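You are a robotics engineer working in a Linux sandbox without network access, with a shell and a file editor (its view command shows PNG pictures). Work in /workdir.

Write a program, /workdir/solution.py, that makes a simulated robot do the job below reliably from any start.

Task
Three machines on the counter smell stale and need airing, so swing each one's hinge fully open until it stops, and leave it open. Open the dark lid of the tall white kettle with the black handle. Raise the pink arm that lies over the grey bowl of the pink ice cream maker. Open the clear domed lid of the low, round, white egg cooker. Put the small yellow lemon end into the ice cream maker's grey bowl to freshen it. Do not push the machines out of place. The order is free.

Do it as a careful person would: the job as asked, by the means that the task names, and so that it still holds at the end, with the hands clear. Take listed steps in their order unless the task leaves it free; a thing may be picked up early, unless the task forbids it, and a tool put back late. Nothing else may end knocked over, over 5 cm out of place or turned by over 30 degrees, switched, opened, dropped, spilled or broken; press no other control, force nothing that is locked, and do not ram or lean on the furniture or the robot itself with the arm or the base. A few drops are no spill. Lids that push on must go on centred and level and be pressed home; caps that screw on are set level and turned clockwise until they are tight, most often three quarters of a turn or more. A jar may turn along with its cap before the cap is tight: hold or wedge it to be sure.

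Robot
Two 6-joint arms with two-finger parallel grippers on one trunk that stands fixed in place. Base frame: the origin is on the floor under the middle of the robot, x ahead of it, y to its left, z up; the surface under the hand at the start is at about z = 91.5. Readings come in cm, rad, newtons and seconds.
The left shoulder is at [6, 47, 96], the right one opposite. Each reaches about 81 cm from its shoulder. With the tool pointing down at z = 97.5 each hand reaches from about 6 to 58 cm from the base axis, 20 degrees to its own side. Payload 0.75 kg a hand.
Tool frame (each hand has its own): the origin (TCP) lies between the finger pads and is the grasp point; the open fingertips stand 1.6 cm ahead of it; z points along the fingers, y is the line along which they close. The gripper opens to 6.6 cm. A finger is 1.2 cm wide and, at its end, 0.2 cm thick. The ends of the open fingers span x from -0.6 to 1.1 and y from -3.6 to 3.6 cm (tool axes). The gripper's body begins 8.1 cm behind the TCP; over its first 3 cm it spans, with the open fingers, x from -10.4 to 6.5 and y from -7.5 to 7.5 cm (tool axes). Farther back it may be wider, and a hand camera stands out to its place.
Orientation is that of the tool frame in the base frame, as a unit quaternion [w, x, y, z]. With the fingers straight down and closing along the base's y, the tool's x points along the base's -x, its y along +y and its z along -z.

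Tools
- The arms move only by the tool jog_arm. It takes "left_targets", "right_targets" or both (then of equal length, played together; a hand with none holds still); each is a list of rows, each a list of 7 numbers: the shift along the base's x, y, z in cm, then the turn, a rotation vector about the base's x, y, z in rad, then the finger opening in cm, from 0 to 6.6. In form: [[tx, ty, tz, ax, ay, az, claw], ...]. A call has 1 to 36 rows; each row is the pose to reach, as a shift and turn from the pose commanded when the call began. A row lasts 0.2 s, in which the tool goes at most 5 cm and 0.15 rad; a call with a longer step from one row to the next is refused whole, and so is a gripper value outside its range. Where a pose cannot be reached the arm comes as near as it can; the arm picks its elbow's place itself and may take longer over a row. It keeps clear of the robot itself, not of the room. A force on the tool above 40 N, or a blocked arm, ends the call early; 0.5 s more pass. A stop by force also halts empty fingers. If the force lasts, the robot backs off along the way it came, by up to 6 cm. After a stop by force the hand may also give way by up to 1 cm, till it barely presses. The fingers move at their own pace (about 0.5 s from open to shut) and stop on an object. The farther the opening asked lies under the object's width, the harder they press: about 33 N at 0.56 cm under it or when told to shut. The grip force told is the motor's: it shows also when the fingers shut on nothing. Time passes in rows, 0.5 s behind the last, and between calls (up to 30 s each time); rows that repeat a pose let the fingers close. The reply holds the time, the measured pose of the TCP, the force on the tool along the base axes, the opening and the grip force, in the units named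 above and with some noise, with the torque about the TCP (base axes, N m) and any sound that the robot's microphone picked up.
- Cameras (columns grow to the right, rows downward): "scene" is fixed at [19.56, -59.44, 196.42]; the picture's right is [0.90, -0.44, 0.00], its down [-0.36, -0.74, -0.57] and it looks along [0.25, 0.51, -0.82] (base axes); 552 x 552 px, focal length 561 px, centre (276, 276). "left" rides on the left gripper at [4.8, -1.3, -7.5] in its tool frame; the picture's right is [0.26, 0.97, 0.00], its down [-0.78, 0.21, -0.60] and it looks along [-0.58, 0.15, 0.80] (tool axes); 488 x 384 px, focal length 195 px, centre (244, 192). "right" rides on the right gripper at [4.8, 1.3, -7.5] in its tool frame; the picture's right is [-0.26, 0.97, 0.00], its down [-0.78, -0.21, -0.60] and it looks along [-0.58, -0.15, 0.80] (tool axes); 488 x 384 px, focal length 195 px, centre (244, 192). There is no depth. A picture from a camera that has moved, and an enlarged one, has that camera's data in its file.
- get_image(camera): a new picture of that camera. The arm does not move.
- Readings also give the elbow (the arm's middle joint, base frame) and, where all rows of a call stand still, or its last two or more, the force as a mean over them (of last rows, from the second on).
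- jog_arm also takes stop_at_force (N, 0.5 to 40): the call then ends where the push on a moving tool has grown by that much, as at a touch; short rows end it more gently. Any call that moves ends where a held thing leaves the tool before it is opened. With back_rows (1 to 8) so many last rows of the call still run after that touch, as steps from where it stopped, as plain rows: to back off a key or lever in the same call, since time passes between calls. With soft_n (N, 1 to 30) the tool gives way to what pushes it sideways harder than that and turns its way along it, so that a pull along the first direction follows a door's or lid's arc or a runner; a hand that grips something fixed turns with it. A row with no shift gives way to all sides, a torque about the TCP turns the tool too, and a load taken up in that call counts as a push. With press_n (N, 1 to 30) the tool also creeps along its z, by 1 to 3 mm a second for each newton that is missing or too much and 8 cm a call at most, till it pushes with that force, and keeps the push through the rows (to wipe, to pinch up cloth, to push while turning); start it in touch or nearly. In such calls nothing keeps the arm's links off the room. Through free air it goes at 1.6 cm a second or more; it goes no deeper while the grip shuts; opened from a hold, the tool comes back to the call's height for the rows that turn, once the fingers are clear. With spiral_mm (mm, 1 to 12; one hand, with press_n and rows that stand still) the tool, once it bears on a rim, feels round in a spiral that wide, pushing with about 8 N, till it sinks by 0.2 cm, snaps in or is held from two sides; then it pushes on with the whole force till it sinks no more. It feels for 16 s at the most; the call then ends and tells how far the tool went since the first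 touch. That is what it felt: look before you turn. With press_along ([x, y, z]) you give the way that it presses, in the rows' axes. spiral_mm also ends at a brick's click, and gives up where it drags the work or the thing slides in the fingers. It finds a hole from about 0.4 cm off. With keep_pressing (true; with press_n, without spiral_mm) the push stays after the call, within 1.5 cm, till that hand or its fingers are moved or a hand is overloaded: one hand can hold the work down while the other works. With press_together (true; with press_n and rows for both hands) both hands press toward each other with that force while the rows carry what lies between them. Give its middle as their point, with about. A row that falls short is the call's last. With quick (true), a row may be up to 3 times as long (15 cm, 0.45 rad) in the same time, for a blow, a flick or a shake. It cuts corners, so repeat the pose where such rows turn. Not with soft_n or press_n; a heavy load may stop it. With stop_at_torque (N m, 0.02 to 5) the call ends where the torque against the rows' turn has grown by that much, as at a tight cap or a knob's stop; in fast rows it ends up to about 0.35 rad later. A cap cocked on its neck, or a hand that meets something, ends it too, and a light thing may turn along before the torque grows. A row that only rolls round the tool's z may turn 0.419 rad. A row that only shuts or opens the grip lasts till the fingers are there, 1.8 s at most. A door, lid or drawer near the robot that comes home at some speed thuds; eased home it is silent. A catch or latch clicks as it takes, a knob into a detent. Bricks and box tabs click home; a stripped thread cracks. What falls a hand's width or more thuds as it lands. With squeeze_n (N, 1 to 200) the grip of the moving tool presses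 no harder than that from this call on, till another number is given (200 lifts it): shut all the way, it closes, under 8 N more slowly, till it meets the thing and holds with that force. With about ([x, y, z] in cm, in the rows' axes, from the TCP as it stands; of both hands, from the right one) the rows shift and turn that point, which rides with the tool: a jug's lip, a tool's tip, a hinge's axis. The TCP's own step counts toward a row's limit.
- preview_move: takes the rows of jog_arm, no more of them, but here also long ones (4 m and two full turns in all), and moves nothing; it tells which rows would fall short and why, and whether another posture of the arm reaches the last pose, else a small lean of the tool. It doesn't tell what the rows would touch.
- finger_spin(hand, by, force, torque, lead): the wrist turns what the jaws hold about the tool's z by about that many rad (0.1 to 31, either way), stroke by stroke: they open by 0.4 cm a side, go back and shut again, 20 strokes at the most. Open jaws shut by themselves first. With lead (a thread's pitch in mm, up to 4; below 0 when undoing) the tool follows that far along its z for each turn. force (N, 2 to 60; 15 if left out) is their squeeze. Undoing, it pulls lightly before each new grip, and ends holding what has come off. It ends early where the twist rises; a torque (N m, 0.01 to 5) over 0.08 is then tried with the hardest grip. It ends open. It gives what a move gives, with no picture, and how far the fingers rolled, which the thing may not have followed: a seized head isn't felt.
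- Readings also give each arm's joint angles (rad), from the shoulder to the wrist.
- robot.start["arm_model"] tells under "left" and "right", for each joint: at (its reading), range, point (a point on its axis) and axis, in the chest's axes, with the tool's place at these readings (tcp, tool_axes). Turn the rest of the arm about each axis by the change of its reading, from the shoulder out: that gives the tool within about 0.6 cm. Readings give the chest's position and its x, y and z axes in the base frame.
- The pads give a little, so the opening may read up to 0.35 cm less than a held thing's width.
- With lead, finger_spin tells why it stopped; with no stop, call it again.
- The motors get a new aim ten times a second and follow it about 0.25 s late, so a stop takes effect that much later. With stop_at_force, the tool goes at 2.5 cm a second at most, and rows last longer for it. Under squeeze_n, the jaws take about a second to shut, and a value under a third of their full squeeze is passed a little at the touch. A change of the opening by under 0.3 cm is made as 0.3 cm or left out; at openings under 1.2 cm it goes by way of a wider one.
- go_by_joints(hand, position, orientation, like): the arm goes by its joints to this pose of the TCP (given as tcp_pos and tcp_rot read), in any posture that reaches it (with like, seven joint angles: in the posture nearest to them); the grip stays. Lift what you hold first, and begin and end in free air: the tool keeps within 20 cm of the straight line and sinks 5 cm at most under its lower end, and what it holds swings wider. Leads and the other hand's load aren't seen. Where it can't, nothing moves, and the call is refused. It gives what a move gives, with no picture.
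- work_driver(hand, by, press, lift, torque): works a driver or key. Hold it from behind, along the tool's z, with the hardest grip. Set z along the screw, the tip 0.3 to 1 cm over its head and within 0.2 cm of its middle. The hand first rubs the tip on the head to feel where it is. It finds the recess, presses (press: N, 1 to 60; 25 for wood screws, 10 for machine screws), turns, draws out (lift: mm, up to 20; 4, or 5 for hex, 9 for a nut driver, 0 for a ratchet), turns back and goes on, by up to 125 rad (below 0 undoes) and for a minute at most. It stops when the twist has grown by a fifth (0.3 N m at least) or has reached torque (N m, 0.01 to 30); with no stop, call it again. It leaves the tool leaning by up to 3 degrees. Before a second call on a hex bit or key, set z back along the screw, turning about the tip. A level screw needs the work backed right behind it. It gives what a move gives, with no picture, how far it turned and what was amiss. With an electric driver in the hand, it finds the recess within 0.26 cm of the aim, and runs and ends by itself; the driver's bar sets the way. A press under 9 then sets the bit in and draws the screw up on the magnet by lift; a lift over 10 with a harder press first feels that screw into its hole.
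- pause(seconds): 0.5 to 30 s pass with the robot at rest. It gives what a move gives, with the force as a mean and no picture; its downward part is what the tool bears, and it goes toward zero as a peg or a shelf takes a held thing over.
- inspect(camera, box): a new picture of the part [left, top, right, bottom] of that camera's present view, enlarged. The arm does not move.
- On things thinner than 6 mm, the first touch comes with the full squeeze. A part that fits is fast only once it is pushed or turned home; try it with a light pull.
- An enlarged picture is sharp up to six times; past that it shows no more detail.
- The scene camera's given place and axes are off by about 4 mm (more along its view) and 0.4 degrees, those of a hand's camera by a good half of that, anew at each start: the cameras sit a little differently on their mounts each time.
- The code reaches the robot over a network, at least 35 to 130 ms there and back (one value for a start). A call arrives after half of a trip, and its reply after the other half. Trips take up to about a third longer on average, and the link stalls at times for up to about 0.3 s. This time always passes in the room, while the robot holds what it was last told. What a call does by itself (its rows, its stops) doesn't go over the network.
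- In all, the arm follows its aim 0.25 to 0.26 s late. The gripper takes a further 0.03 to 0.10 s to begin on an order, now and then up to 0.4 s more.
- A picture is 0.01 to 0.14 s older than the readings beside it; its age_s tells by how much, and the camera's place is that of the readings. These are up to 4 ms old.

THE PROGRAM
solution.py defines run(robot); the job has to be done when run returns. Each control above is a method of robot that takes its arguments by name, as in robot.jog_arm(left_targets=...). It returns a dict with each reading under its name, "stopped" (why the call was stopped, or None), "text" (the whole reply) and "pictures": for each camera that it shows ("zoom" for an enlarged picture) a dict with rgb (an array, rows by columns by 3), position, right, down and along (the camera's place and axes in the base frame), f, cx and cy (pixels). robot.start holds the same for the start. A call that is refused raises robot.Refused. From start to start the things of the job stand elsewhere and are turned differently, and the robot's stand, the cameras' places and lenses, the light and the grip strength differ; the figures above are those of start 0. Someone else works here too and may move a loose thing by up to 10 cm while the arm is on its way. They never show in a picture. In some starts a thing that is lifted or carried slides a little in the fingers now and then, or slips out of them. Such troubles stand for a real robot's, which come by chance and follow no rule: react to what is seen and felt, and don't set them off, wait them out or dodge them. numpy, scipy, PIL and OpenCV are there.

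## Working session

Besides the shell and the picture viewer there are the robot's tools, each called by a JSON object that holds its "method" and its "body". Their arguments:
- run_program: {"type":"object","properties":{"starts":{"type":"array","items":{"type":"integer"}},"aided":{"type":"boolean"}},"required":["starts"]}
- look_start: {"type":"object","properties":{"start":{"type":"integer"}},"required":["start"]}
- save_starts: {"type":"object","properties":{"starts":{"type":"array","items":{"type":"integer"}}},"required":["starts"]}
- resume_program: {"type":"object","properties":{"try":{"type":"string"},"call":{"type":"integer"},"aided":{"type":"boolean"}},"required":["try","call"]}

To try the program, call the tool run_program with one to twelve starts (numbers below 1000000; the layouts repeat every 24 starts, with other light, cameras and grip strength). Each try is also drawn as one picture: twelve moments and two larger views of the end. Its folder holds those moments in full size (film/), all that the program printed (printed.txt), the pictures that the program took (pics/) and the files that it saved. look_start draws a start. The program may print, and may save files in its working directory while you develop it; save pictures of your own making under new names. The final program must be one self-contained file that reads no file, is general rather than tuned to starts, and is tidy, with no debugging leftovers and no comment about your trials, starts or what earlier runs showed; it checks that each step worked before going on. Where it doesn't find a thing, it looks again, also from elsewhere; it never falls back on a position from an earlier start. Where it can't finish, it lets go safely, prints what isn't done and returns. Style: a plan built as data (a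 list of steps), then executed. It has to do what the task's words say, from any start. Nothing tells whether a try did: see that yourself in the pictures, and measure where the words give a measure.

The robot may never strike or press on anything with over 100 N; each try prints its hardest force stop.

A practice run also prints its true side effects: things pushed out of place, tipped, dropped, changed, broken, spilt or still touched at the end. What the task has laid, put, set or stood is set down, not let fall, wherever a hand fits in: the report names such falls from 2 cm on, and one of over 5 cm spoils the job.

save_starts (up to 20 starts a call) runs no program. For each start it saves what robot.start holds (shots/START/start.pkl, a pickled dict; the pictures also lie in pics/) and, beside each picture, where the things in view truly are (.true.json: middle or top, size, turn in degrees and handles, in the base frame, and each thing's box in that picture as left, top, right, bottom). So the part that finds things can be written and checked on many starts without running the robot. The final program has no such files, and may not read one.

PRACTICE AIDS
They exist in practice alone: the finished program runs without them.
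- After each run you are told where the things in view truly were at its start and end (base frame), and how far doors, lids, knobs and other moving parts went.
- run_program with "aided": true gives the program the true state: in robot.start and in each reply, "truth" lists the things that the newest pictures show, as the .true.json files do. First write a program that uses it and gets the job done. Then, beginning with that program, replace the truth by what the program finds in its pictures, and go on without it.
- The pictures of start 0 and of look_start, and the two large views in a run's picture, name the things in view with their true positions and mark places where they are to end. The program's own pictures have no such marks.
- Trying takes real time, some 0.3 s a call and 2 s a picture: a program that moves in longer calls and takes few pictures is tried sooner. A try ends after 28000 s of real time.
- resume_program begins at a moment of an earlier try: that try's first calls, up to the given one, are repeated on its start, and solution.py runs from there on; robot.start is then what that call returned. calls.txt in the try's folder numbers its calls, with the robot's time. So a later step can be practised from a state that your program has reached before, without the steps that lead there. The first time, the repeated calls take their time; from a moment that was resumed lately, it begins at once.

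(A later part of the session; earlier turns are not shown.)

```bash
cd /workdir/dev; cat mk.sh; wc -l p*.py; cat e9.py; cat p7_lemon.py
```

```text
#!/bin/bash
# mk.sh            -> clean solution;  mk.sh dev [extra.py] -> with tracing
cd /workdir/dev; F="p1_geom.py p2_things.py p3_vision.py p4_arm.py p5_site.py p6_lids.py p7_lemon.py p8_plan.py"
[ -n "$1" ] && F="$F dbg.py hooks.py $2"
cat $F > ../solution.py; python3 -c "import ast;ast.parse(open('/workdir/solution.py').read())"
  123 p1_geom.py
  139 p2_things.py
  245 p3_vision.py
  128 p4_arm.py
  177 p5_site.py
  122 p6_lids.py
  163 p7_lemon.py
   69 p8_plan.py
 1166 total
SQUEEZE=33
wrap(PutLemon,'check_hold',None,lambda s,arm:say('        hold',state(arm)))
def run(robot):
    site=restored(robot);arm=site.arms[1];arm.parked=False;arm.opening=WIDE
    try: print(carry_out(site,JOB[-1]))
    finally: pickle.dump(LOG,open('log.pkl','wb'))


# --------------------------------------------------------------- the lemon

PEEL = lathe((2, 0), (1.85, 0.7), (1.35, 1.5), (0.45, 2.2), sides=24)
AROUND_FINGERS = [(x * (1 - z / 3), y * (1 - z / 12), z)
                  for x, y, z in product((-1.3, 0, 1.3), (-5.2, -4.4, -3.6, 3.6, 4.4, 5.2), (0.8, -2.5))]
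BOWL_FLOOR = [(x, y, 8.3) for x, y in product(np.arange(-6, 6, 0.4), repeat=2) if np.hypot(x, y) < 5.3]


def silhouette(pixels):
    """Convex outline of pixels, its area and its middle."""
    hull = cv2.convexHull(pixels.astype(np.float32))
    moments = cv2.moments(hull)
    return hull, moments["m00"], np.array([moments["m10"], moments["m01"]]) / max(moments["m00"], 1e-6)


def lemon_spots(view, things):
    """Yellow patches that may be the lemon end on the counter: how well each fits, and where it lies."""
    count, labels, sizes, _ = cv2.connectedComponentsWithStats(view.tones["yellow"].astype(np.uint8))
    spots = []
    for label in np.flatnonzero(sizes[1:, cv2.CC_STAT_AREA] > 30) + 1:
        patch, area, middle = silhouette(np.argwhere(labels == label)[:, ::-1] + 0.5)
        place = view.onto_level(middle, COUNTER + 1)
        if view.depth(place) < 5 or not (20 < place[0] < 70 and abs(place[1]) < 75):
            continue
        for _ in range(3):
            model, expected, centre = silhouette(view.project(PEEL + place - Z))
            place = place + view.onto_level(middle, COUNTER + 1) - view.onto_level(centre, COUNTER + 1)
        shared = cv2.intersectConvexConvex(patch, model)[0]
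        if area < 1.7 * expected and view.unhidden(place[None], [p for thing in things for p in thing.placed()])[0]:
            spots.append((shared / (area + expected - shared), place - Z))
    return sorted((spot for spot in spots if spot[0] > 0.3), key=lambda spot: -spot[0])


def grasp_pose(place, heading, pitch, roll):
    """Fingertips just off the counter, where the lemon end is widest."""
    return backed(aimed(place + Z * (0.12 + 0.6 * np.cos(np.radians(pitch))), heading, pitch, roll), 1.6) @ pose((-0.1, 0, 0))


@dataclass(frozen=True)
class PutLemon:
    """Step: set the lemon end down in the maker's bowl. Way: the tool's reach past the bowl's axis, height and pitch."""
    goal: str
    way: tuple
    headings: tuple
    attempts: int = 12

    def way_in(self, site):
        """The arm that serves the bowl, and its poses from before the maker down into the bowl."""
        if MAKER not in site.confirmed or site.belief.thing(MAKER).angle < MAKER.travel - 8:
            raise Trouble("the ice cream maker's bowl is not open")
        frame = site.belief.thing(MAKER).frame
        for arm in site.arms_near(frame[:3, 3]):
            for heading in self.headings:
                poses = [frame @ turn(Z, heading) @ aimed((x, 0, z), 0, pitch, 180) for x, z, pitch in self.way]
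                if arm.reaches(poses):
                    return arm, poses
        raise Trouble("no arm reaches into the bowl")

    def is_done(self, site):
        arm, poses = self.way_in(site)
        arm.opening = WIDE
        site.travel(arm, poses[0])
        arm.glide(poses[1:2], 1.5)
        view = site.look(arm)
        site.absorb(view, MAKER)
        arm.glide(poses[:1], 1.5)
        _, green, blue = view.shades
        floor = view.project(apply(site.belief.thing(MAKER).frame, BOWL_FLOOR))
        yellowness = view.lookup(cv2.blur(green - blue, (5, 5)), floor)
        return np.mean(yellowness > np.median(yellowness) + 0.3) > 0.035

    def act(self, site):
        arm, poses = self.way_in(site)
        self.pick(site, arm, onward=arm.solve(poses[0]))
        site.travel(arm, poses[0], 2.0)
        arm.glide(poses[1:2])
        site.absorb(site.look(arm), MAKER)
        _, poses = self.way_in(site)
        try:
            self.check_hold(arm)
            arm.glide(poses[1:-2], 0.8)
            arm.settle()
            arm.glide(poses[-2:], 0.5)
            arm.release(1)
            del site.taken_from[arm.side]
        finally:
            nearest = np.argmin([np.linalg.norm(T[:3, 3] - arm.pose[:3, 3]) for T in poses])
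            arm.glide(poses[max(nearest - 1, 0)::-1], 0.8)

    def check_hold(self, arm):
        if not 1.5 < arm.width < 4.3:
            raise Trouble("the lemon end is not in the fingers")

    def pick(self, site, arm, onward):
        """Follow up each sighting, in view after view, until the lemon end is under the fingers; then take it."""
        for view in chain([site.look(arm)], site.overviews()):
            for _, place in lemon_spots(view, site.things)[:2]:
                grasp = self.close_in(site, arm, place, onward)
                if grasp is not None:
                    return self.take(site, arm, grasp)
        raise Trouble("the lemon end is not found")

    def take(self, site, arm, grasp):
        """Grip with the fingertips brushing the counter, for higher up the peel slopes too much; then lift."""
        arm.glide([grasp], 0.6)
        arm.settle()
        arm.glide([pose(-0.25 * Z) @ grasp], 0.1)
        if 1.5 < arm.grip(SQUEEZE) < 3.5:
            arm.release(1.5)
            arm.glide([pose(-0.6 * Z) @ grasp], 0.1)
            arm.grip(SQUEEZE)
        site.taken_from[arm.side] = grasp
        arm.glide([backed(grasp, 0.6)], 0.1)
        self.check_hold(arm)
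        arm.glide([backed(grasp, 9)], 0.8)
        self.check_hold(arm)

    def close_in(self, site, arm, place, onward):
        """Come down over the lemon end, looking at each height; start over wherever it is seen to lie instead."""
        for _ in range(5):
            grasp = self.best_grasp(site, arm, place, onward)
            if grasp is None:
                return None
            arm.opening = WIDE
            site.travel(arm, backed(grasp, 9))
            for height in (9, 3.2):
                arm.glide([backed(grasp, height)])
                arm.settle(0.25)
                view = site.look(arm)
                site.absorb(view)
                fit, seen = next((spot for spot in lemon_spots(view, site.things)
                                  if np.linalg.norm(spot[1] - place) < 15), (0, place))
                shift, place = seen - place, seen
                if fit < 0.55 or np.linalg.norm(shift) > 1.5:
                    break
                grasp = pose(shift) @ grasp
            else:
                arm.glide([backed(grasp, 3)])
                return grasp
            arm.glide([backed(grasp, 9)])
            if not fit:
                return None
        return None

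    def best_grasp(self, site, arm, place, onward):
        """The grasp with most room from the machines and from whatever else the last pictures show nearby."""
        grasps = [grasp_pose(place, heading, pitch, roll)
                  for pitch, roll, heading in product((90, 76, 62), (0, 180), range(-180, 180, 15))]
        around = np.vstack([apply(grasp, AROUND_FINGERS) for grasp in grasps])
        bare = np.any([view.shows_bare(around) for view in site.recent], axis=0).reshape(len(grasps), -1)
        things, best, best_score = site.things, None, -np.inf
        for grasp, crowding in zip(grasps, 1 - bare.mean(1)):
            joints = [arm.solve(backed(grasp, height)) for height in (0, 4.5, 9)]
            if any(q is None for q in joints):
                continue
            cost = 5 * crowding + 1.2 * np.linalg.norm(grasp[:2, 2]) + 0.15 * np.abs(joints[0] - onward)[3:].sum()
            if 2.5 - cost > best_score:
                room = min(clearance(arm.pieces(q, WIDE), things, 0) for q in joints)
                if room > 0.3 and min(room, 2.5) - cost > best_score:
                    best, best_score = grasp, min(room, 2.5) - cost
        return best
```

{"method": "resume_program", "body": {"try": "018_start14", "call": 74, "aided": true}}

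```text
start 14: the program ran to its end; ended at 625 s after 303 calls; force stops 0; side effects: none; picture: runs/019_start14/film.png
truly, at the start (base frame, cm): kettle lid middle [42.3, 12.2, 111.4], turned to -0.0 degrees (shut 0.0, open 82.0); ice cream maker arm middle [57.5, -38.0, 112.1], turned to -0.0 degrees (shut 0.0, open 95.0); egg cooker lid middle [41.9, -11.0, 104.7], turned to -0.0 degrees (shut 0.0, open 100.0); lemon end middle [32.9, -29.1, 92.6], turned 95.0 degrees; freezer bowl middle [52.1, -38.0, 103.0], turned -90.0 degrees; brown egg middle [32.0, -52.1, 94.1], turned 57.0 degrees; brown egg middle [38.4, -52.1, 94.1], turned 57.0 degrees; brown egg middle [32.0, -57.3, 94.1], turned 57.0 degrees; carrot end middle [36.0, 37.5, 93.5], turned 90.0 degrees; ice cream maker switch middle [43.6, -43.2, 94.9], turned to -0.0 degrees (shut 0.0, open 18.0); brown egg middle [38.4, -57.3, 94.1], turned 57.0 degrees; egg tray middle [35.5, -57.0, 92.6], turned 90.0 degrees; scrap dish middle [36.0, 35.5, 93.3], turned 90.0 degrees; brown egg middle [32.0, -62.5, 94.1], turned 57.0 degrees; brown egg middle [38.4, -62.5, 94.1], turned 57.0 degrees; ice cream dasher middle [54.0, -38.0, 103.5], turned to 0.0 degrees (shut 0.0, open 360.0)
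truly, at the end (base frame, cm): kettle lid middle [42.4, 6.9, 117.1], turned to 82.0 degrees (shut 0.0, open 82.0); ice cream maker arm middle [66.5, -38.2, 118.9], turned to 93.5 degrees (shut 0.0, open 95.0); egg cooker lid middle [57.8, -10.9, 107.1], turned to 100.0 degrees (shut 0.0, open 100.0); lemon end middle [42.8, -32.2, 92.6], turned 67.0 degrees; freezer bowl middle [52.5, -37.8, 103.0], turned -92.0 degrees; ice cream dasher middle [58.1, -37.9, 123.0], turned to 0.0 degrees (shut 0.0, open 360.0); ice cream maker switch middle [43.8, -42.6, 94.9], turned to -0.0 degrees (shut 0.0, open 18.0); ice cream maker middle [55.4, -37.8, 101.0], turned -92.0 degrees; carrot end middle [36.0, 37.5, 93.5], turned 90.0 degrees; brown egg middle [38.4, -52.1, 94.1], turned 57.0 degrees; scrap dish middle [36.0, 35.5, 93.3], turned 90.0 degrees; brown egg middle [32.0, -52.1, 94.1], turned 57.0 degrees; egg cooker middle [42.8, -10.9, 95.3], turned -90.0 degrees; brown egg middle [38.4, -57.3, 94.1], turned 57.0 degrees; egg cooker switch middle [33.5, -10.9, 94.1], turned to -0.0 degrees (shut 0.0, open 18.0); brown egg middle [32.0, -57.3, 94.1], turned 57.0 degrees
truly, parts that move: kettle lid turns from 0 (shut) to 82 (open) degrees: -0 at the start, -0 to 82 on the way, 82 at the end; ice cream maker arm turns from 0 (shut) to 95 (open) degrees: -0 at the start, -0 to 95 on the way, 93.5 at the end; egg cooker lid turns from 0 (shut) to 100 (open) degrees: -0 at the start, -0 to 100 on the way, 100 at the end; ice cream maker switch turns from 0 (shut) to 18 (open) degrees: -0 at the start, -0 to -0 on the way, -0 at the end; ice cream dasher turns from 0 (shut) to 360 (open) degrees: 0 at the start, 0 to 0 on the way, 0 at the end; popcorn popper hood turns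 from 0 (shut) to 95 (open) degrees: -0 at the start, -0 to -0 on the way, -0 at the end; kettle switch turns from 0 (shut) to 14 (open) degrees: -0 at the start, -0 to -0 on the way, 0 at the end; egg cooker switch turns from 0 (shut) to 18 (open) degrees: -0 at the start, -0 to -0 on the way, -0 at the end
Trying to put the lemon end into the ice cream maker's bowl: the right arm was stopped: stopped in row 10 (right hand): the held thing left the tool; the commanded pose is now the measured one
Trying to put the lemon end into the ice cream maker's bowl: the right arm was stopped: stopped in row 10 (right hand): the held thing left the tool; the commanded pose is now the measured one
Trying to put the lemon end into the ice cream maker's bowl: the right arm was stopped: stopped in row 9 (right hand): the held thing left the tool; the commanded pose is now the measured one
Trying to put the lemon end into the ice cream maker's bowl: the right arm was stopped: stopped in row 10 (right hand): the held thing left the tool; the commanded pose is now the measured one
Trying to put the lemon end into the ice cream maker's bowl: the right arm was stopped: stopped in row 13 (right hand): the held thing left the tool; the commanded pose is now the measured one
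Trying to put the lemon end into the ice cream maker's bowl: the right arm was stopped: stopped in row 3 (right hand): the held thing left the tool; the commanded pose is now the measured one
Trying to put the lemon end into the ice cream maker's bowl: the right arm was stopped: stopped in row 13 (right hand): the held thing left the tool; the commanded pose is now the measured one
Trying to put the lemon end into the ice cream maker's bowl: the right arm was stopped: stopped in row 13 (right hand): the held thing left the tool; the commanded pose is now the measured one
Trying to put the lemon end into the ice cream maker's bowl: the right arm was stopped: stopped in row 13 (right hand): the held thing left the tool; the commanded pose is now the measured one
Trying to put the lemon end into the ice cream maker's bowl: the right arm was stopped: stopped in row 13 (right hand): the held thing left the tool; the commanded pose is now the measured one
Trying to put the lemon end into the ice cream maker's bowl: the right arm was stopped: stopped in row 13 (right hand): the held thing left the tool; the commanded pose is now the measured one
Trying to put the lemon end into the ice cream maker's bowl: the right arm was stopped: stopped in row 13 (right hand): the held thing left the tool; the commanded pose is now the measured one
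False
```

```bash
cd /workdir; ls runs/019_start14; cat runs/019_start14/trace.txt | cut -c1-200 | head -150
```

```text
calls.txt
film
film.png
log.pkl
pics
printed.txt
solution.py
trace.txt
  189 look 0 right ok 194 ice cr [0.84, 0.0] [ 53.31 -38.73  -0.26  95.48] (95.0, [65.0, -38.0, 111.5])
      in bowl False
      spots 1 [(0.91, [32.21, -29.63])] [32.9, -29.1, 92.6]
      grasp (array([  34.,   -3.,  119.,    0.,   64., -146.]), array([-0., -0., -1.]), 'room 5.0')
        settled right [ 32.12 -29.53 102.03] err [ 0.01  0.1  -0.19] w 6.59
  195 look 2 right ok 24
      spots 2 [(0.96, [32.35, -29.67])] [32.9, -29.1, 92.6]
        settled right [ 32.28 -29.55  96.29] err [ 0.03  0.11 -0.13] w 6.59
  199 look 3 right NOT SEEN 6
      spots 3 [(0.98, [32.32, -29.66])] [32.9, -29.1, 92.6]
        settled right [ 32.26 -29.63  93.25] err [0.05 0.03 0.03] w 6.59
        grip right [ 32.24 -29.61  93.07] err [0.02 0.04 0.1 ] w 3.55 21.7
        hold right [ 32.3  -29.57  94.  ] err [0.09 0.09 0.18] w 3.55
    ! ['stopped in row 10 (right hand): the held thing left the tool; the commanded pose is now the measured one']
>>> Trying to put the lemon end into the ice cream maker's bowl: the right arm was stopped: stopped in row 10 (right hand): the held thing left the tool; the commanded pose is now the measured one
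        grip right [ 32.24 -29.68 100.78] err [0.03 0.02 0.  ] w 0.0 17.1
  220 look 4 right ok 192 ice cr [0.84, 0.46] [ 53.36 -38.67  -0.24  95.48] (95.0, [65.0, -38.0, 111.5])
      in bowl False
      spots 5 [(0.9, [32.0, -30.05])] [32.7, -29.5, 92.6]
      grasp (array([  33.,   -4.,  120.,    0.,   64., -147.]), array([-0., -0., -1.]), 'room 5.0')
        settled right [ 31.85 -30.15 102.26] err [-0.05 -0.1   0.04] w 6.59
  227 look 6 right ok 27
      spots 6 [(0.95, [32.13, -30.08])] [32.7, -29.5, 92.6]
        settled right [ 31.91 -30.13  96.45] err [-0.12 -0.05  0.03] w 6.59
  229 look 7 right NOT SEEN -inf
      spots 7 [] [39.0, -33.6, 92.6]
      spots 8 [(0.58, [37.83, -33.99])] [39.0, -33.6, 92.6]
      grasp (array([  24.,   -7.,  124.,   -3.,   49., -170.]), array([ 0.23,  0.06, -0.97]), 'room 2.9')
        settled right [ 35.31 -34.66 102.12] err [0.05 0.02 0.09] w 6.59
  236 look 9 right ok 33
      spots 9 [(0.95, [38.37, -34.12])] [39.0, -33.6, 92.6]
        settled right [ 37.13 -34.5   96.5 ] err [-0.02 -0.06  0.1 ] w 6.59
  239 look 10 right ok 11
      spots 10 [(0.95, [38.4, -34.16])] [39.0, -33.6, 92.6]
        settled right [ 37.97 -34.21  93.39] err [0.04 0.07 0.09] w 6.59
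        grip right [ 38.06 -34.23  92.97] err [ 0.13  0.05 -0.07] w 3.51 21.7
    ! ['stopped in row 10 (right hand): the held thing left the tool; the commanded pose is now the measured one']
>>> Trying to put the lemon end into the ice cream maker's bowl: the right arm was stopped: stopped in row 10 (right hand): the held thing left the tool; the commanded pose is now the measured one
        grip right [ 38.12 -34.22  95.06] err [0.06 0.02 0.07] w 0.0 17.2
  260 look 11 right ok 207 ice cr [0.83, 0.82] [ 53.4  -38.64  -0.26  95.75] (95.0, [65.0, -38.0, 111.5])
      in bowl False
      spots 12 [(0.92, [38.73, -34.02])] [39.3, -33.5, 92.6]
      grasp (array([  34.,   -7.,  129.,  -31.,   44., -111.]), array([ 0.45, -0.12, -0.88]), 'room 3.4')
        settled right [ 33.89 -32.63 101.44] err [0.05 0.08 0.22] w 6.59
  267 look 13 right ok 69
      spots 13 [(0.95, [38.69, -34.07])] [39.3, -33.5, 92.6]
        settled right [ 36.37 -33.63  96.21] err [-0.06 -0.17  0.12] w 6.59
  269 look 14 right ok 44
      spots 14 [(0.96, [38.7, -34.06])] [39.3, -33.5, 92.6]
        settled right [ 37.91 -33.88  93.26] err [ 0.02 -0.04 -0.01] w 6.59
        grip right [ 37.95 -33.86  93.06] err [ 0.06 -0.02  0.05] w 3.35 21.0
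        release right [ 37.95 -33.86  93.06] err [ 0.06 -0.02  0.05] w 3.35
        grip right [ 38.02 -33.95  92.97] err [ 0.13 -0.11  0.3 ] w 3.35 21.2
    ! ['stopped in row 9 (right hand): the held thing left the tool; the commanded pose is now the measured one']
>>> Trying to put the lemon end into the ice cream maker's bowl: the right arm was stopped: stopped in row 9 (right hand): the held thing left the tool; the commanded pose is now the measured one
        grip right [ 37.84 -33.68  93.96] err [-0.04 -0.04 -0.06] w 0.0 16.3
  294 look 15 right ok 207 ice cr [0.83, 0.83] [ 53.4  -38.64  -0.3   96.  ] (95.0, [65.0, -38.0, 111.5])
      in bowl False
      spots 16 [(0.91, [40.53, -34.27])] [41.1, -33.7, 92.6]
      grasp (array([  28.,   -8.,  129.,  -22.,   35., -137.]), array([ 0.47,  0.  , -0.88]), 'room 1.9')
        settled right [ 35.44 -34.36 101.42] err [-0.03 -0.08  0.21] w 6.59
  300 look 17 right ok 79
      spots 17 [(0.96, [40.51, -34.27])] [41.1, -33.7, 92.6]
        settled right [ 38.24 -34.29  96.05] err [ 0.07 -0.02 -0.04] w 6.59
  303 look 18 right ok 62
      spots 18 [(0.96, [40.45, -34.27])] [41.1, -33.7, 92.6]
        settled right [ 39.65 -34.23  93.21] err [ 0.04  0.04 -0.06] w 6.59
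        grip right [ 39.56 -34.18  93.05] err [-0.04  0.09  0.03] w 3.39 21.6
        release right [ 39.56 -34.18  93.05] err [-0.04  0.09  0.03] w 3.39
        grip right [ 39.66 -34.17  93.04] err [0.05 0.1  0.38] w 3.39 21.6
    ! ['stopped in row 10 (right hand): the held thing left the tool; the commanded pose is now the measured one']
>>> Trying to put the lemon end into the ice cream maker's bowl: the right arm was stopped: stopped in row 10 (right hand): the held thing left the tool; the commanded pose is now the measured one
        grip right [ 39.4  -34.09  94.35] err [0.   0.   0.07] w 0.0 17.0
  330 look 19 right ok 181 ice cr [0.82, 0.45] [ 53.38 -38.63  -0.33  96.17] (95.0, [65.0, -38.0, 111.5])
      in bowl False
      spots 20 [(0.85, [41.46, -34.09])] [42.2, -33.6, 92.6]
      grasp (array([  27.,   -6.,  127.,  -22.,   35., -138.]), array([ 0.47,  0.  , -0.88]), 'room 1.6')
        settled right [ 36.42 -34.03 101.34] err [0.02 0.06 0.13] w 6.59
  337 look 21 right ok 84
      spots 21 [(0.92, [41.48, -34.1])] [42.2, -33.6, 92.6]
        settled right [ 39.18 -34.05  96.19] err [0.04 0.05 0.1 ] w 6.59
  340 look 22 right ok 68
      spots 22 [(0.92, [41.42, -34.15])] [42.2, -33.6, 92.6]
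        settled right [ 40.7  -34.11  93.34] err [0.12 0.04 0.08] w 6.59
        grip right [ 40.78 -33.97  93.36] err [0.2  0.18 0.34] w 3.28 21.7
        release right [ 40.78 -33.97  93.36] err [0.2  0.18 0.34] w 3.28
        grip right [ 40.73 -33.95  93.01] err [0.15 0.2  0.35] w 3.43 21.4
    ! ['stopped in row 13 (right hand): the held thing left the tool; the commanded pose is now the measured one']
>>> Trying to put the lemon end into the ice cream maker's bowl: the right arm was stopped: stopped in row 13 (right hand): the held thing left the tool; the commanded pose is now the measured one
        grip right [ 40.36 -33.88  94.82] err [-0.02  0.07  0.07] w 0.0 17.6
  369 look 23 right ok 193 ice cr [0.83, 0.82] [ 53.38 -38.64  -0.39  96.21] (94.7, [65.1, -38.0, 111.5])
      in bowl False
      spots 24 [(0.83, [41.45, -33.76])] [42.3, -33.3, 92.6]
      grasp (array([  28.,   -6.,  127.,  -22.,   36., -137.]), array([ 0.47,  0.  , -0.88]), 'room 1.7')
        settled right [ 36.35 -33.86 101.3 ] err [-0.04 -0.1   0.08] w 6.59
  376 look 25 right ok 80
      spots 25 [(0.89, [41.46, -33.87])] [42.3, -33.3, 92.6]
        settled right [ 39.29 -33.82  96.19] err [0.17 0.05 0.1 ] w 6.59
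  379 look 26 right ok 70
      spots 26 [(0.93, [41.46, -33.94])] [42.3, -33.3, 92.6]
        settled right [ 40.64 -34.03  93.29] err [ 0.03 -0.09  0.02] w 6.59
        grip right [ 40.69 -34.13  93.1 ] err [ 0.07 -0.19  0.09] w 3.35 21.7
        release right [ 40.69 -34.13  93.1 ] err [ 0.07 -0.19  0.09] w 3.35
        grip right [ 40.71 -34.01  92.93] err [ 0.09 -0.08  0.27] w 3.43 21.8
        hold right [ 40.35 -34.    93.87] err [ 0.02 -0.07  0.07] w 2.81
    ! ['stopped in row 3 (right hand): the held thing left the tool; the commanded pose is now the measured one']
>>> Trying to put the lemon end into the ice cream maker's bowl: the right arm was stopped: stopped in row 3 (right hand): the held thing left the tool; the commanded pose is now the measured one
        grip right [ 39.61 -33.96  95.33] err [-0.03 -0.01 -0.03] w 0.0 17.0
  404 look 27 right ok 179 ice cr [0.8, 0.79] [ 53.39 -38.63  -0.43  96.4 ] (94.6, [65.1, -38.0, 111.5])
      in bowl False
      spots 28 [(0.83, [41.53, -33.96])] [42.3, -33.5, 92.6]
      grasp (array([  27.,   -6.,  127.,  -22.,   35., -138.]), array([ 0.47,  0.  , -0.88]), 'room 1.6')
        settled right [ 36.61 -33.93 101.38] err [0.14 0.04 0.16] w 6.59
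  411 look 29 right ok 79
      spots 29 [(0.91, [41.54, -34.05])] [42.3, -33.5, 92.6]
        settled right [ 39.26 -34.19  96.03] err [ 0.06 -0.14 -0.06] w 6.59
  414 look 30 right ok 74
      spots 30 [(0.91, [41.48, -34.08])] [42.3, -33.5, 92.6]
        settled right [ 40.69 -34.04  93.32] err [0.05 0.04 0.05] w 6.59
        grip right [ 40.68 -34.13  93.19] err [ 0.05 -0.05  0.17] w 3.31 21.5
        release right [ 40.68 -34.13  93.19] err [ 0.05 -0.05  0.17] w 3.31
        grip right [ 40.66 -34.29  92.98] err [ 0.02 -0.21  0.31] w 3.39 21.6
    ! ['stopped in row 13 (right hand): the held thing left the tool; the commanded pose is now the measured one']
>>> Trying to put the lemon end into the ice cream maker's bowl: the right arm was stopped: stopped in row 13 (right hand): the held thing left the tool; the commanded pose is now the measured one
    ! ['stopped in row 1 (right hand): the held thing left the tool; the commanded pose is now the measured one']
  440 look 31 right ok 183 ice cr [0.82, 0.76] [ 53.4  -38.63  -0.47  96.43] (94.5, [65.1, -38.1, 111.5])
      in bowl False
      spots 32 [(0.86, [41.55, -33.84])] [42.3, -33.3, 92.6]
      grasp (array([  27.,   -6.,  127.,  -22.,   36., -137.]), array([ 0.47,  0.  , -0.88]), 'room 1.6')
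        settled right [ 36.3  -33.69 101.23] err [-0.19  0.15  0.02] w 6.59
  446 look 33 right ok 68
      spots 33 [(0.91, [41.54, -33.83])] [42.3, -33.3, 92.6]
        settled right [ 39.28 -33.89  96.08] err [ 0.09 -0.06 -0.01] w 6.59
  450 look 34 right ok 76
      spots 34 [(0.92, [41.49, -33.89])] [42.3, -33.3, 92.6]
        settled right [ 40.7  -34.    93.27] err [ 0.06 -0.11  0.01] w 6.59
        grip right [ 40.61 -33.99  93.02] err [-0.04 -0.1   0.01] w 3.28 22.5
        release right [ 40.61 -33.99  93.02] err [-0.04 -0.1   0.01] w 3.28
        grip right [ 40.65 -33.94  92.93] err [ 0.   -0.05  0.27] w 3.35 22.1
    ! ['stopped in row 13 (right hand): the held thing left the tool; the commanded pose is now the measured one']
>>> Trying to put the lemon end into the ice cream maker's bowl: the right arm was stopped: stopped in row 13 (right hand): the held thing left the tool; the commanded pose is now the measured one
        grip right [ 40.34 -33.65  94.69] err [0.   0.   0.04] w 0.0 14.0
  476 look 35 right ok 191 ice cr [0.81, 0.86] [ 53.41 -38.62  -0.51  96.51] (94.1, [65.2, -38.1, 111.5])
      in bowl False
      spots 36 [(0.83, [41.57, -33.67])] [42.4, -33.1, 92.6]
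      grasp (array([  28.,   -6.,  127.,  -22.,   36., -137.]), array([ 0.47,  0.  , -0.88]), 'room 1.6')
        settled right [ 36.44 -33.68 101.04] err [-0.07 -0.01 -0.17] w 6.55
  485 look 37 right ok 50
      spots 37 [(0.9, [41.58, -33.73])] [42.4, -33.1, 92.6]
        settled right [ 39.21 -33.77  96.02] err [-0.03 -0.04 -0.07] w 6.55
```

View /workdir/runs/019_start14/film.png

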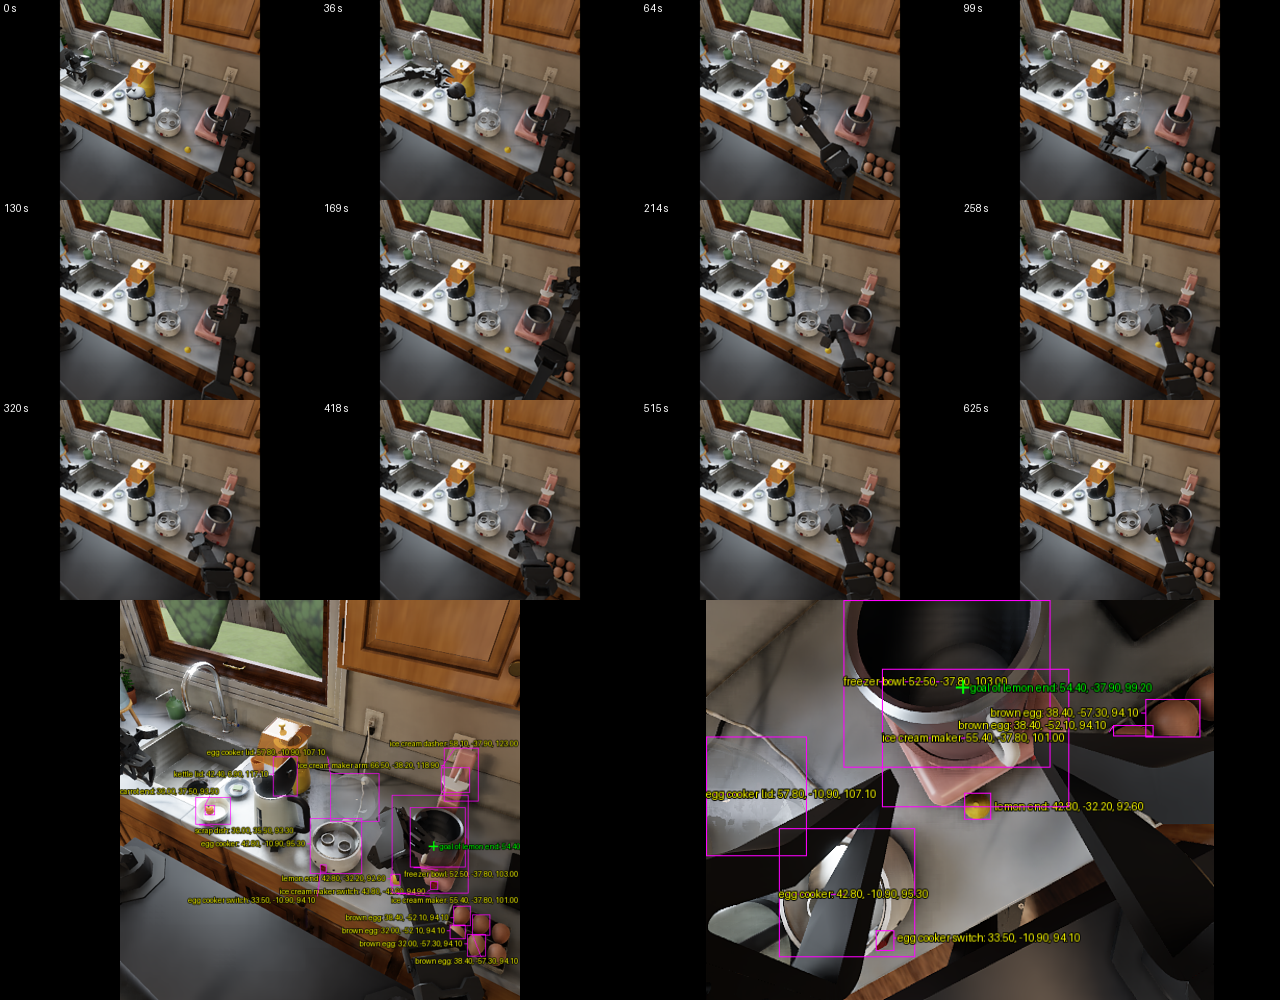

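```bash
cd /workdir/dev; cat p4_arm.py p8_plan.py dbg.py hooks.py; ls ../runs
```

```text
# -------------------------------------------------------------------- arms

class Trouble(Exception):
    """A step did not go as it should."""


WIDE = 6.6
SQUEEZE, FIRM = 10, 15
SAG = np.radians([0, 0.65, 0.33, 0, -0.1, 0])
FRICTION = np.radians([0.1, 0.8, 0.42, 0.2, 0.28, 0.2])
JOINT_ERROR = np.radians([2.5, 1.5, 1.5, 4.5, 3, 4.5])


class Arm:
    """One arm. Its poses are true ones: the readings, put right by the believed joint errors."""

    def __init__(self, robot, side, belief):
        self.robot, self.side, self.belief, self.sign = robot, side, belief, 1 if side == "right" else -1
        self.shoulder = np.add(robot.start["chest position"], robot.start["arm_model"][side]["point"][1])
        self.opening, self.lead, self.parked = WIDE, np.zeros(6), True
        belief.reset(side, JOINT_ERROR)
        belief.reset(side + " camera", [0.2] * 3 + [0.005] * 3)
        self.read(robot.start)
        self.start_afresh()

    def start_afresh(self):
        self.commanded, self.aim, self.trim = self.told_pose, self.told_joints, np.zeros(6)

    def read(self, reply):
        w, x, y, z = reply[self.side + "_tcp_rot"]
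        self.told_pose = pose(reply[self.side + "_tcp_pos"], Rotation.from_quat([x, y, z, w]).as_rotvec())
        self.told_joints = np.delete(reply[self.side + "_joint angles"], 2) * [self.sign, 1, 1, self.sign, 1, self.sign]
        self.width = reply[self.side + "_width"]

    def tool_at(self, q):
        return link_frames(self.shoulder, q)[-1]

    @property
    def joints(self):
        return self.told_joints + self.belief[self.side]

    @property
    def pose(self):
        return self.tool_at(self.joints)

    def pieces(self, q, opening):
        frames = link_frames(self.shoulder, q)
        return gripper_pieces(frames[-1], opening) + [(LENS[self.sign], frames[-1])] + \
            [(piece, frames[k]) for k, piece in LINKS.items()]

    def solve(self, T):
        """Joint angles for a pose that the arm takes with ease, else None."""
        q = joints_for(self.shoulder, T)
        if q is None:
            return None
        told = q - self.belief[self.side]
        within = (told > JOINT_RANGE[:, 0] + 0.04).all() and (told < JOINT_RANGE[:, 1] - 0.04).all()
        return q if within and told[2] > 0.55 and told[4] > 0.2 else None

    def reaches(self, poses):
        return all(self.solve(T) is not None for T in poses)

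    def play(self, path, hold=1, **options):
        """Run through joint angles, leading each joint by its friction."""
        poses = [self.commanded]
        for q in path:
            aim = q - self.belief[self.side]
            self.lead, self.aim = np.clip(self.lead + (aim - self.aim) / 0.004, -1, 1), aim
            poses += spaced(poses[-1], self.tool_at(aim - SAG + FRICTION * self.lead + self.trim), 4.8)
        poses = poses[1:] + poses[-1:] * hold
        for first in range(0, len(poses), 36):
            batch = poses[first:first + 36]
            rows = [difference(T, self.commanded).tolist() + [float(self.opening)] for T in batch]
            try:
                reply = self.robot.jog_arm(**{self.side + "_targets": rows}, **options)
            except self.robot.Refused as refusal:
                self.aim = self.told_joints
                raise Trouble(f"a move of the {self.side} arm was refused: {refusal}") from None
            self.read(reply)
            self.commanded = batch[-1]
            if reply["stopped"]:
                self.start_afresh()
                raise Trouble(f"the {self.side} arm was stopped: {reply['stopped']}")

    def glide(self, poses, pace=1.0):
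        """Go straight from pose to pose."""
        way = [self.tool_at(self.aim + self.belief[self.side])] + list(poses)
        path = [joints_for(self.shoulder, T) for A, B in zip(way, way[1:]) for T in spaced(A, B, pace)]
        if any(q is None for q in path):
            raise Trouble(f"the way is out of the {self.side} arm's reach")
        self.play(path)

    def settle(self, within=0.15):
        """Work off what the soft joints fall short of their aim."""
        for _ in range(3):
            goal = self.aim + self.belief[self.side]
            if np.linalg.norm(difference(self.tool_at(goal), self.pose)[:3]) < within:
                return
            self.trim = np.clip(self.trim + 0.8 * (self.aim - self.told_joints), -0.02, 0.02)
            self.aim = self.told_joints
            self.play([goal])

    def grip(self, force):
        """Shut the fingers with a limited force; gives the width at which they come to rest."""
        self.opening = 0
        for _ in range(4):
            before = self.width
            self.play([], hold=4, squeeze_n=force)
            if abs(self.width - before) < 0.1:
                break
        return self.width

    def release(self, by):
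        self.opening = min(self.width + by, WIDE)
        self.play([], hold=4)


def clearance(pieces, things, floor=COUNTER):
    """The least distance from the pieces to the things and to the floor level, up to 5 cm."""
    points = np.vstack([apply(T, piece.skin) for piece, T in pieces])
    least = min(points[:, 2].min() - floor, 5)
    for piece, T in (placed for thing in things for placed in thing.placed() if not placed[0].flat):
        near = points[np.linalg.norm(points - apply(T, piece.centre), axis=1) < piece.radius + least]
        if len(near):
            least = min(least, piece.distance(apply(inverse(T), near)).min())
    return least


# ---------------------------------------------------------------- the plan

@dataclass(frozen=True)
class Find:
    """Step: find the machines on the counter."""
    goal: str
    shapes: tuple
    attempts: int = 1

    def is_done(self, site):
        return all(shape in site.found for shape in self.shapes)

    def act(self, site):
        site.discover(self.shapes)


@dataclass(frozen=True)
class ClearHands:
    """Step: bring both hands back from the counter."""
    goal: str
    attempts: int = 2

    def is_done(self, site):
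        return all(arm.parked for arm in site.arms)

    def act(self, site):
        site.park()


JOB = [
    OpenLid("open the kettle's lid", KETTLE, (
        Pry(limit=np.inf, headings=(15, 0, -15), point=(-2.4, 0, 19.2), opening=WIDE, pitch=10, lead=8, beyond=1.5,
            lever=((-3.75, 18.3, 56), (-3.3, 18.6, 44), (-3.1, 18.95, 32), (-3, 19.7, 20), (-2.9, 20.7, 10))),)),
    OpenLid("open the egg cooker's lid", COOKER, (
        Lift(limit=36, headings=(0, 30, -30, 60, -60), point=(-2, 0, 17.8), width=2.7, pitches=(50, -5), angle=48),
        Push(limit=np.inf, headings=(0, 15, -15), point=(-4.8, 0, 13.7), opening=0, pitch=-8, lead=32, beyond=2))),
    OpenLid("raise the ice cream maker's arm", MAKER, (
        Lift(limit=45, headings=(0,), point=(-3.4, 0, 20.8), width=5.3, pitches=(40, -25), angle=55),
        Push(limit=np.inf, headings=(30, -30), point=(-3.2, 0, 18.8), opening=WIDE, pitch=18, lead=6, beyond=3))),
    PutLemon("put the lemon end into the ice cream maker's bowl", headings=(-20, -35, 35),
             way=((-12.5, 22, 50), (-5, 21.5, 43), (-0.5, 20, 43), (1.8, 16.5, 56), (2, 13.5, 66), (2, 11, 72))),
]

# The job's steps come twice: the second round makes sure that all still holds.
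PLAN = [Find("find the machines", (KETTLE, COOKER, MAKER)), *JOB, *reversed(JOB[:-1]), ClearHands("draw the hands back")]


def carry_out(site, step):
    """Act until the step's own check says that it is done; tells whether it came to that."""
    for attempts_left in range(step.attempts, -1, -1):
        try:
            if step.is_done(site):
                return True
            if attempts_left:
                step.act(site)
        except Trouble as trouble:
            print(f"Trying to {step.goal}: {trouble}")
            with suppress(Trouble):
                site.let_go()
    return False


def run(robot):
    site = Site(robot)
    done = {step.goal: carry_out(site, step) for step in PLAN}
    for goal, success in done.items():
        print("Done:" if success else "NOT DONE:", goal)
import pickle,sys,json,time,glob,os
np.set_printoptions(precision=2,suppress=True,linewidth=170)
def overlay(view,things,sc=1,col=(0,255,0),im=None,text=None):
    if im is None:
        im=(255*(view.rgb[:,:,::-1]/255.)**.7).astype(np.uint8).copy();im=cv2.resize(im,None,fx=sc,fy=sc)
    for t in things:
        for u in view.project(view.outline(t,4)[0]): cv2.circle(im,(int((u[0]*sc-.5)*16),int((u[1]*sc-.5)*16)),12,col,-1,cv2.LINE_AA,4)
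    if text: cv2.putText(im,text,(5,20),0,.6,(0,255,255),2)
    return im
def grid(ims,n,size=None):
    if size: ims=[cv2.resize(i,size,interpolation=cv2.INTER_AREA) for i in ims]
    h=max(i.shape[0] for i in ims);w=max(i.shape[1] for i in ims)
    ims=[cv2.copyMakeBorder(i,0,h-i.shape[0],0,w-i.shape[1],0) for i in ims]
    while len(ims)%n: ims.append(ims[0]*0)
    return np.vstack([np.hstack(ims[i:i+n]) for i in range(0,len(ims),n)])
def true_things(s):
    dy=5 if s%24==5 else 0
    return [Thing(KETTLE,pose((42.25,12.5+dy,91.5))@turn(Z,-90)),Thing(COOKER,pose((42,-11+dy,91.5))),Thing(MAKER,pose((54,-38+dy,91.5)))]
def read_pose(a,s):
    return pose(a[s+'_tcp_pos'],Rotation.from_quat(a[s+'_tcp_rot'],scalar_first=True).as_rotvec())
def read_q(a,s):
    sg=1 if s=='right' else -1
    return np.array(a[s+'_joint angles'])[[0,1,3,4,5,6]]*[sg,1,1,sg,1,sg]
SH={'left':np.array([6,47,96.]),'right':np.array([6,-47,96.])}
LOG=[];TRUTH={};ZOOM=False;VERBOSE=True
class Spy:
    def __init__(s,r): s.last={};s.r=r;s.start=r.start;s.Refused=r.Refused;s.see(r.start)
    def see(s,a):
        s.last.update(a)
        for t in a.get('truth',[]): TRUTH[t['name']]=t
    def __getattr__(s,k):
        def f(**kw):
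            a=getattr(s.r,k)(**kw);s.see(a)
            if k=='jog_arm':
                ex=[l for l in a['text'].split('\n') if not l.startswith(('left_','right_','chest','clock','stops so','left joints','right joints'))and l.strip()]
                if ex: say('    !',ex)
            return a
        return f
_out=open('trace.txt','w')
def say(*a): print(*a,file=_out,flush=True)
_print=print
def print(*a,**k):
    _print(*a,**k)
    if not k: say('>>>',*a)
LIDS={'kettle':'kettle lid','egg cooker':'egg cooker lid','ice cream maker':'ice cream maker arm'}
def tr(n):
    t=TRUTH.get(LIDS[n],{});return t.get('now'),t.get('pivot')
def wrap(cls,name,after=None,before=None):
    f=getattr(cls,name)
    def g(*a,**k):
        if before: before(*a,**k)
        r=f(*a,**k)
        if after: after(r,*a,**k)
        return r
    setattr(cls,name,g)
SITE=[None];LASTM=[]
_init=Site.__init__
def init(self,robot): _init(self,Spy(robot));SITE[0]=self
Site.__init__=init
def after_look(v,site,arm=None):
    p=site.robot.last['pictures'][arm.side if arm else 'scene']
    v.entry=dict(n=len(LOG),p=p,side=arm.side if arm else None,arms={a.side:(a.told_joints,a.width) for a in site.arms},truth=dict(TRUTH),mean=site.belief.mean.copy(),spread=site.belief.spread.copy(),slots=dict(site.belief.slots),frame=v.frame,found=[s.name for s in site.found],t=site.robot.last['clock']);LOG.append(v.entry)
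wrap(Site,'look',after_look)
wrap(Belief,'refine',lambda m,*a:LASTM.append(m))
def after_absorb(ok,site,view,shape=None,part=None,values=()):
    M=LASTM[-len(values)-1:] if part else LASTM[-4:];m=max(M,key=lambda m:m.merit);LASTM.clear()
    view.entry.update(after=site.belief.mean.copy(),frame=view.frame,shape=shape and shape.name,part=part,ok=ok)
    s=f"{view.entry['t']:5.0f} look {view.entry['n']} {view.entry['side']} {'ok' if ok else 'NOT SEEN'} {m.merit:.0f}"
    if shape:
        k=site.belief.slots[shape.name]
        if part: s+=' (next %.0f)'%max([x.merit for x in M if abs((x.mean[k[part]]-m.mean[k[part]]+180)%360-180)>6]+[-99])
        s+=f" {shape.name[:6]} {[round(float(m.scores.get((shape.name,j),0)),2) for j in(False,True)]} {m.mean[k]} {tr(shape.name) if TRUTH else ''}"
    say(s)
wrap(Site,'absorb',after_absorb,lambda *a,**k:LASTM.clear())
wrap(View,'search',lambda r,v,shape,o:say('      search',shape.name,'%.2f'%r[0],np.array(r[1])))
wrap(Site,'discover',lambda r,site,*a,**k:say('      found',[(s.name[:6],site.belief[s.name].round(1).tolist()) for s in site.found],[{k[0][:3]:round(float(v),2) for k,v in m.scores.items() if not k[1]} for m in LASTM[-3:]]))
def state(arm):
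    return f"{arm.side} {arm.pose[:3,3]} err {difference(arm.pose,arm.tool_at(arm.aim+arm.belief[arm.side]))[:3]} w {arm.width}"
def zoom(c,r=12):
    site=SITE[0];v=View(site.robot.start['pictures']['scene'])
    u=v.project(np.array(c));rr=r*v.f/v.depth(np.array(c));box=[int(x) for x in np.clip(np.r_[u-rr,u+rr],0,552)]
    if box[2]>box[0]+20 and box[3]>box[1]+20: site.robot.inspect(camera='scene',box=box)
wrap(Arm,'settle',lambda r,arm,*a:say('        settled',state(arm)))
def after_grip(r,arm,*a):
    say('        grip',state(arm),arm.robot.last[arm.side+'_finger_force'])
    if ZOOM: zoom(arm.pose[:3,3])
wrap(Arm,'grip',after_grip)
def before_release(arm,*a):
    say('        release',state(arm))
    if ZOOM: zoom(arm.pose[:3,3])
wrap(Arm,'release',None,before_release)
_spots=lemon_spots
def lemon_spots(view,things):
    r=_spots(view,things);say('      spots',view.entry['n'],[(round(float(f),2),p[:2].round(2).tolist()) for f,p in r],TRUTH.get('lemon end',{}).get('centre',''));return r
def after_grasp(T,step,site,arm,*a):
    say('      grasp',None if T is None else (np.degrees(arm.solve(T)).round(),T[:3,2].round(2),'room %.1f'%clearance(arm.pieces(arm.solve(T),WIDE),site.things,0)))
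wrap(PutLemon,'best_grasp',after_grasp)
wrap(PutLemon,'is_done',lambda r,*a:say('      in bowl',r))
_run=run
def run(robot):
    try: _run(robot)
    finally:
        pickle.dump(LOG,open('log.pkl','wb'))
        say('joints',*[np.degrees(SITE[0].belief[s]).round(1) for s in('left','right')])
003_start3
003_start5
003_start7
004_start3
005_start3
006_start21
007_start2
007_start21
008_start0
009_start0
009_start21
010_start21
011_start0
012_start4
013_start4
014_start4
015_start4
016_start1
016_start5
016_start6
016_start8
017_start1
018_start10
018_start11
018_start12
018_start13
018_start14
018_start15
018_start16
018_start9
019_start14
```

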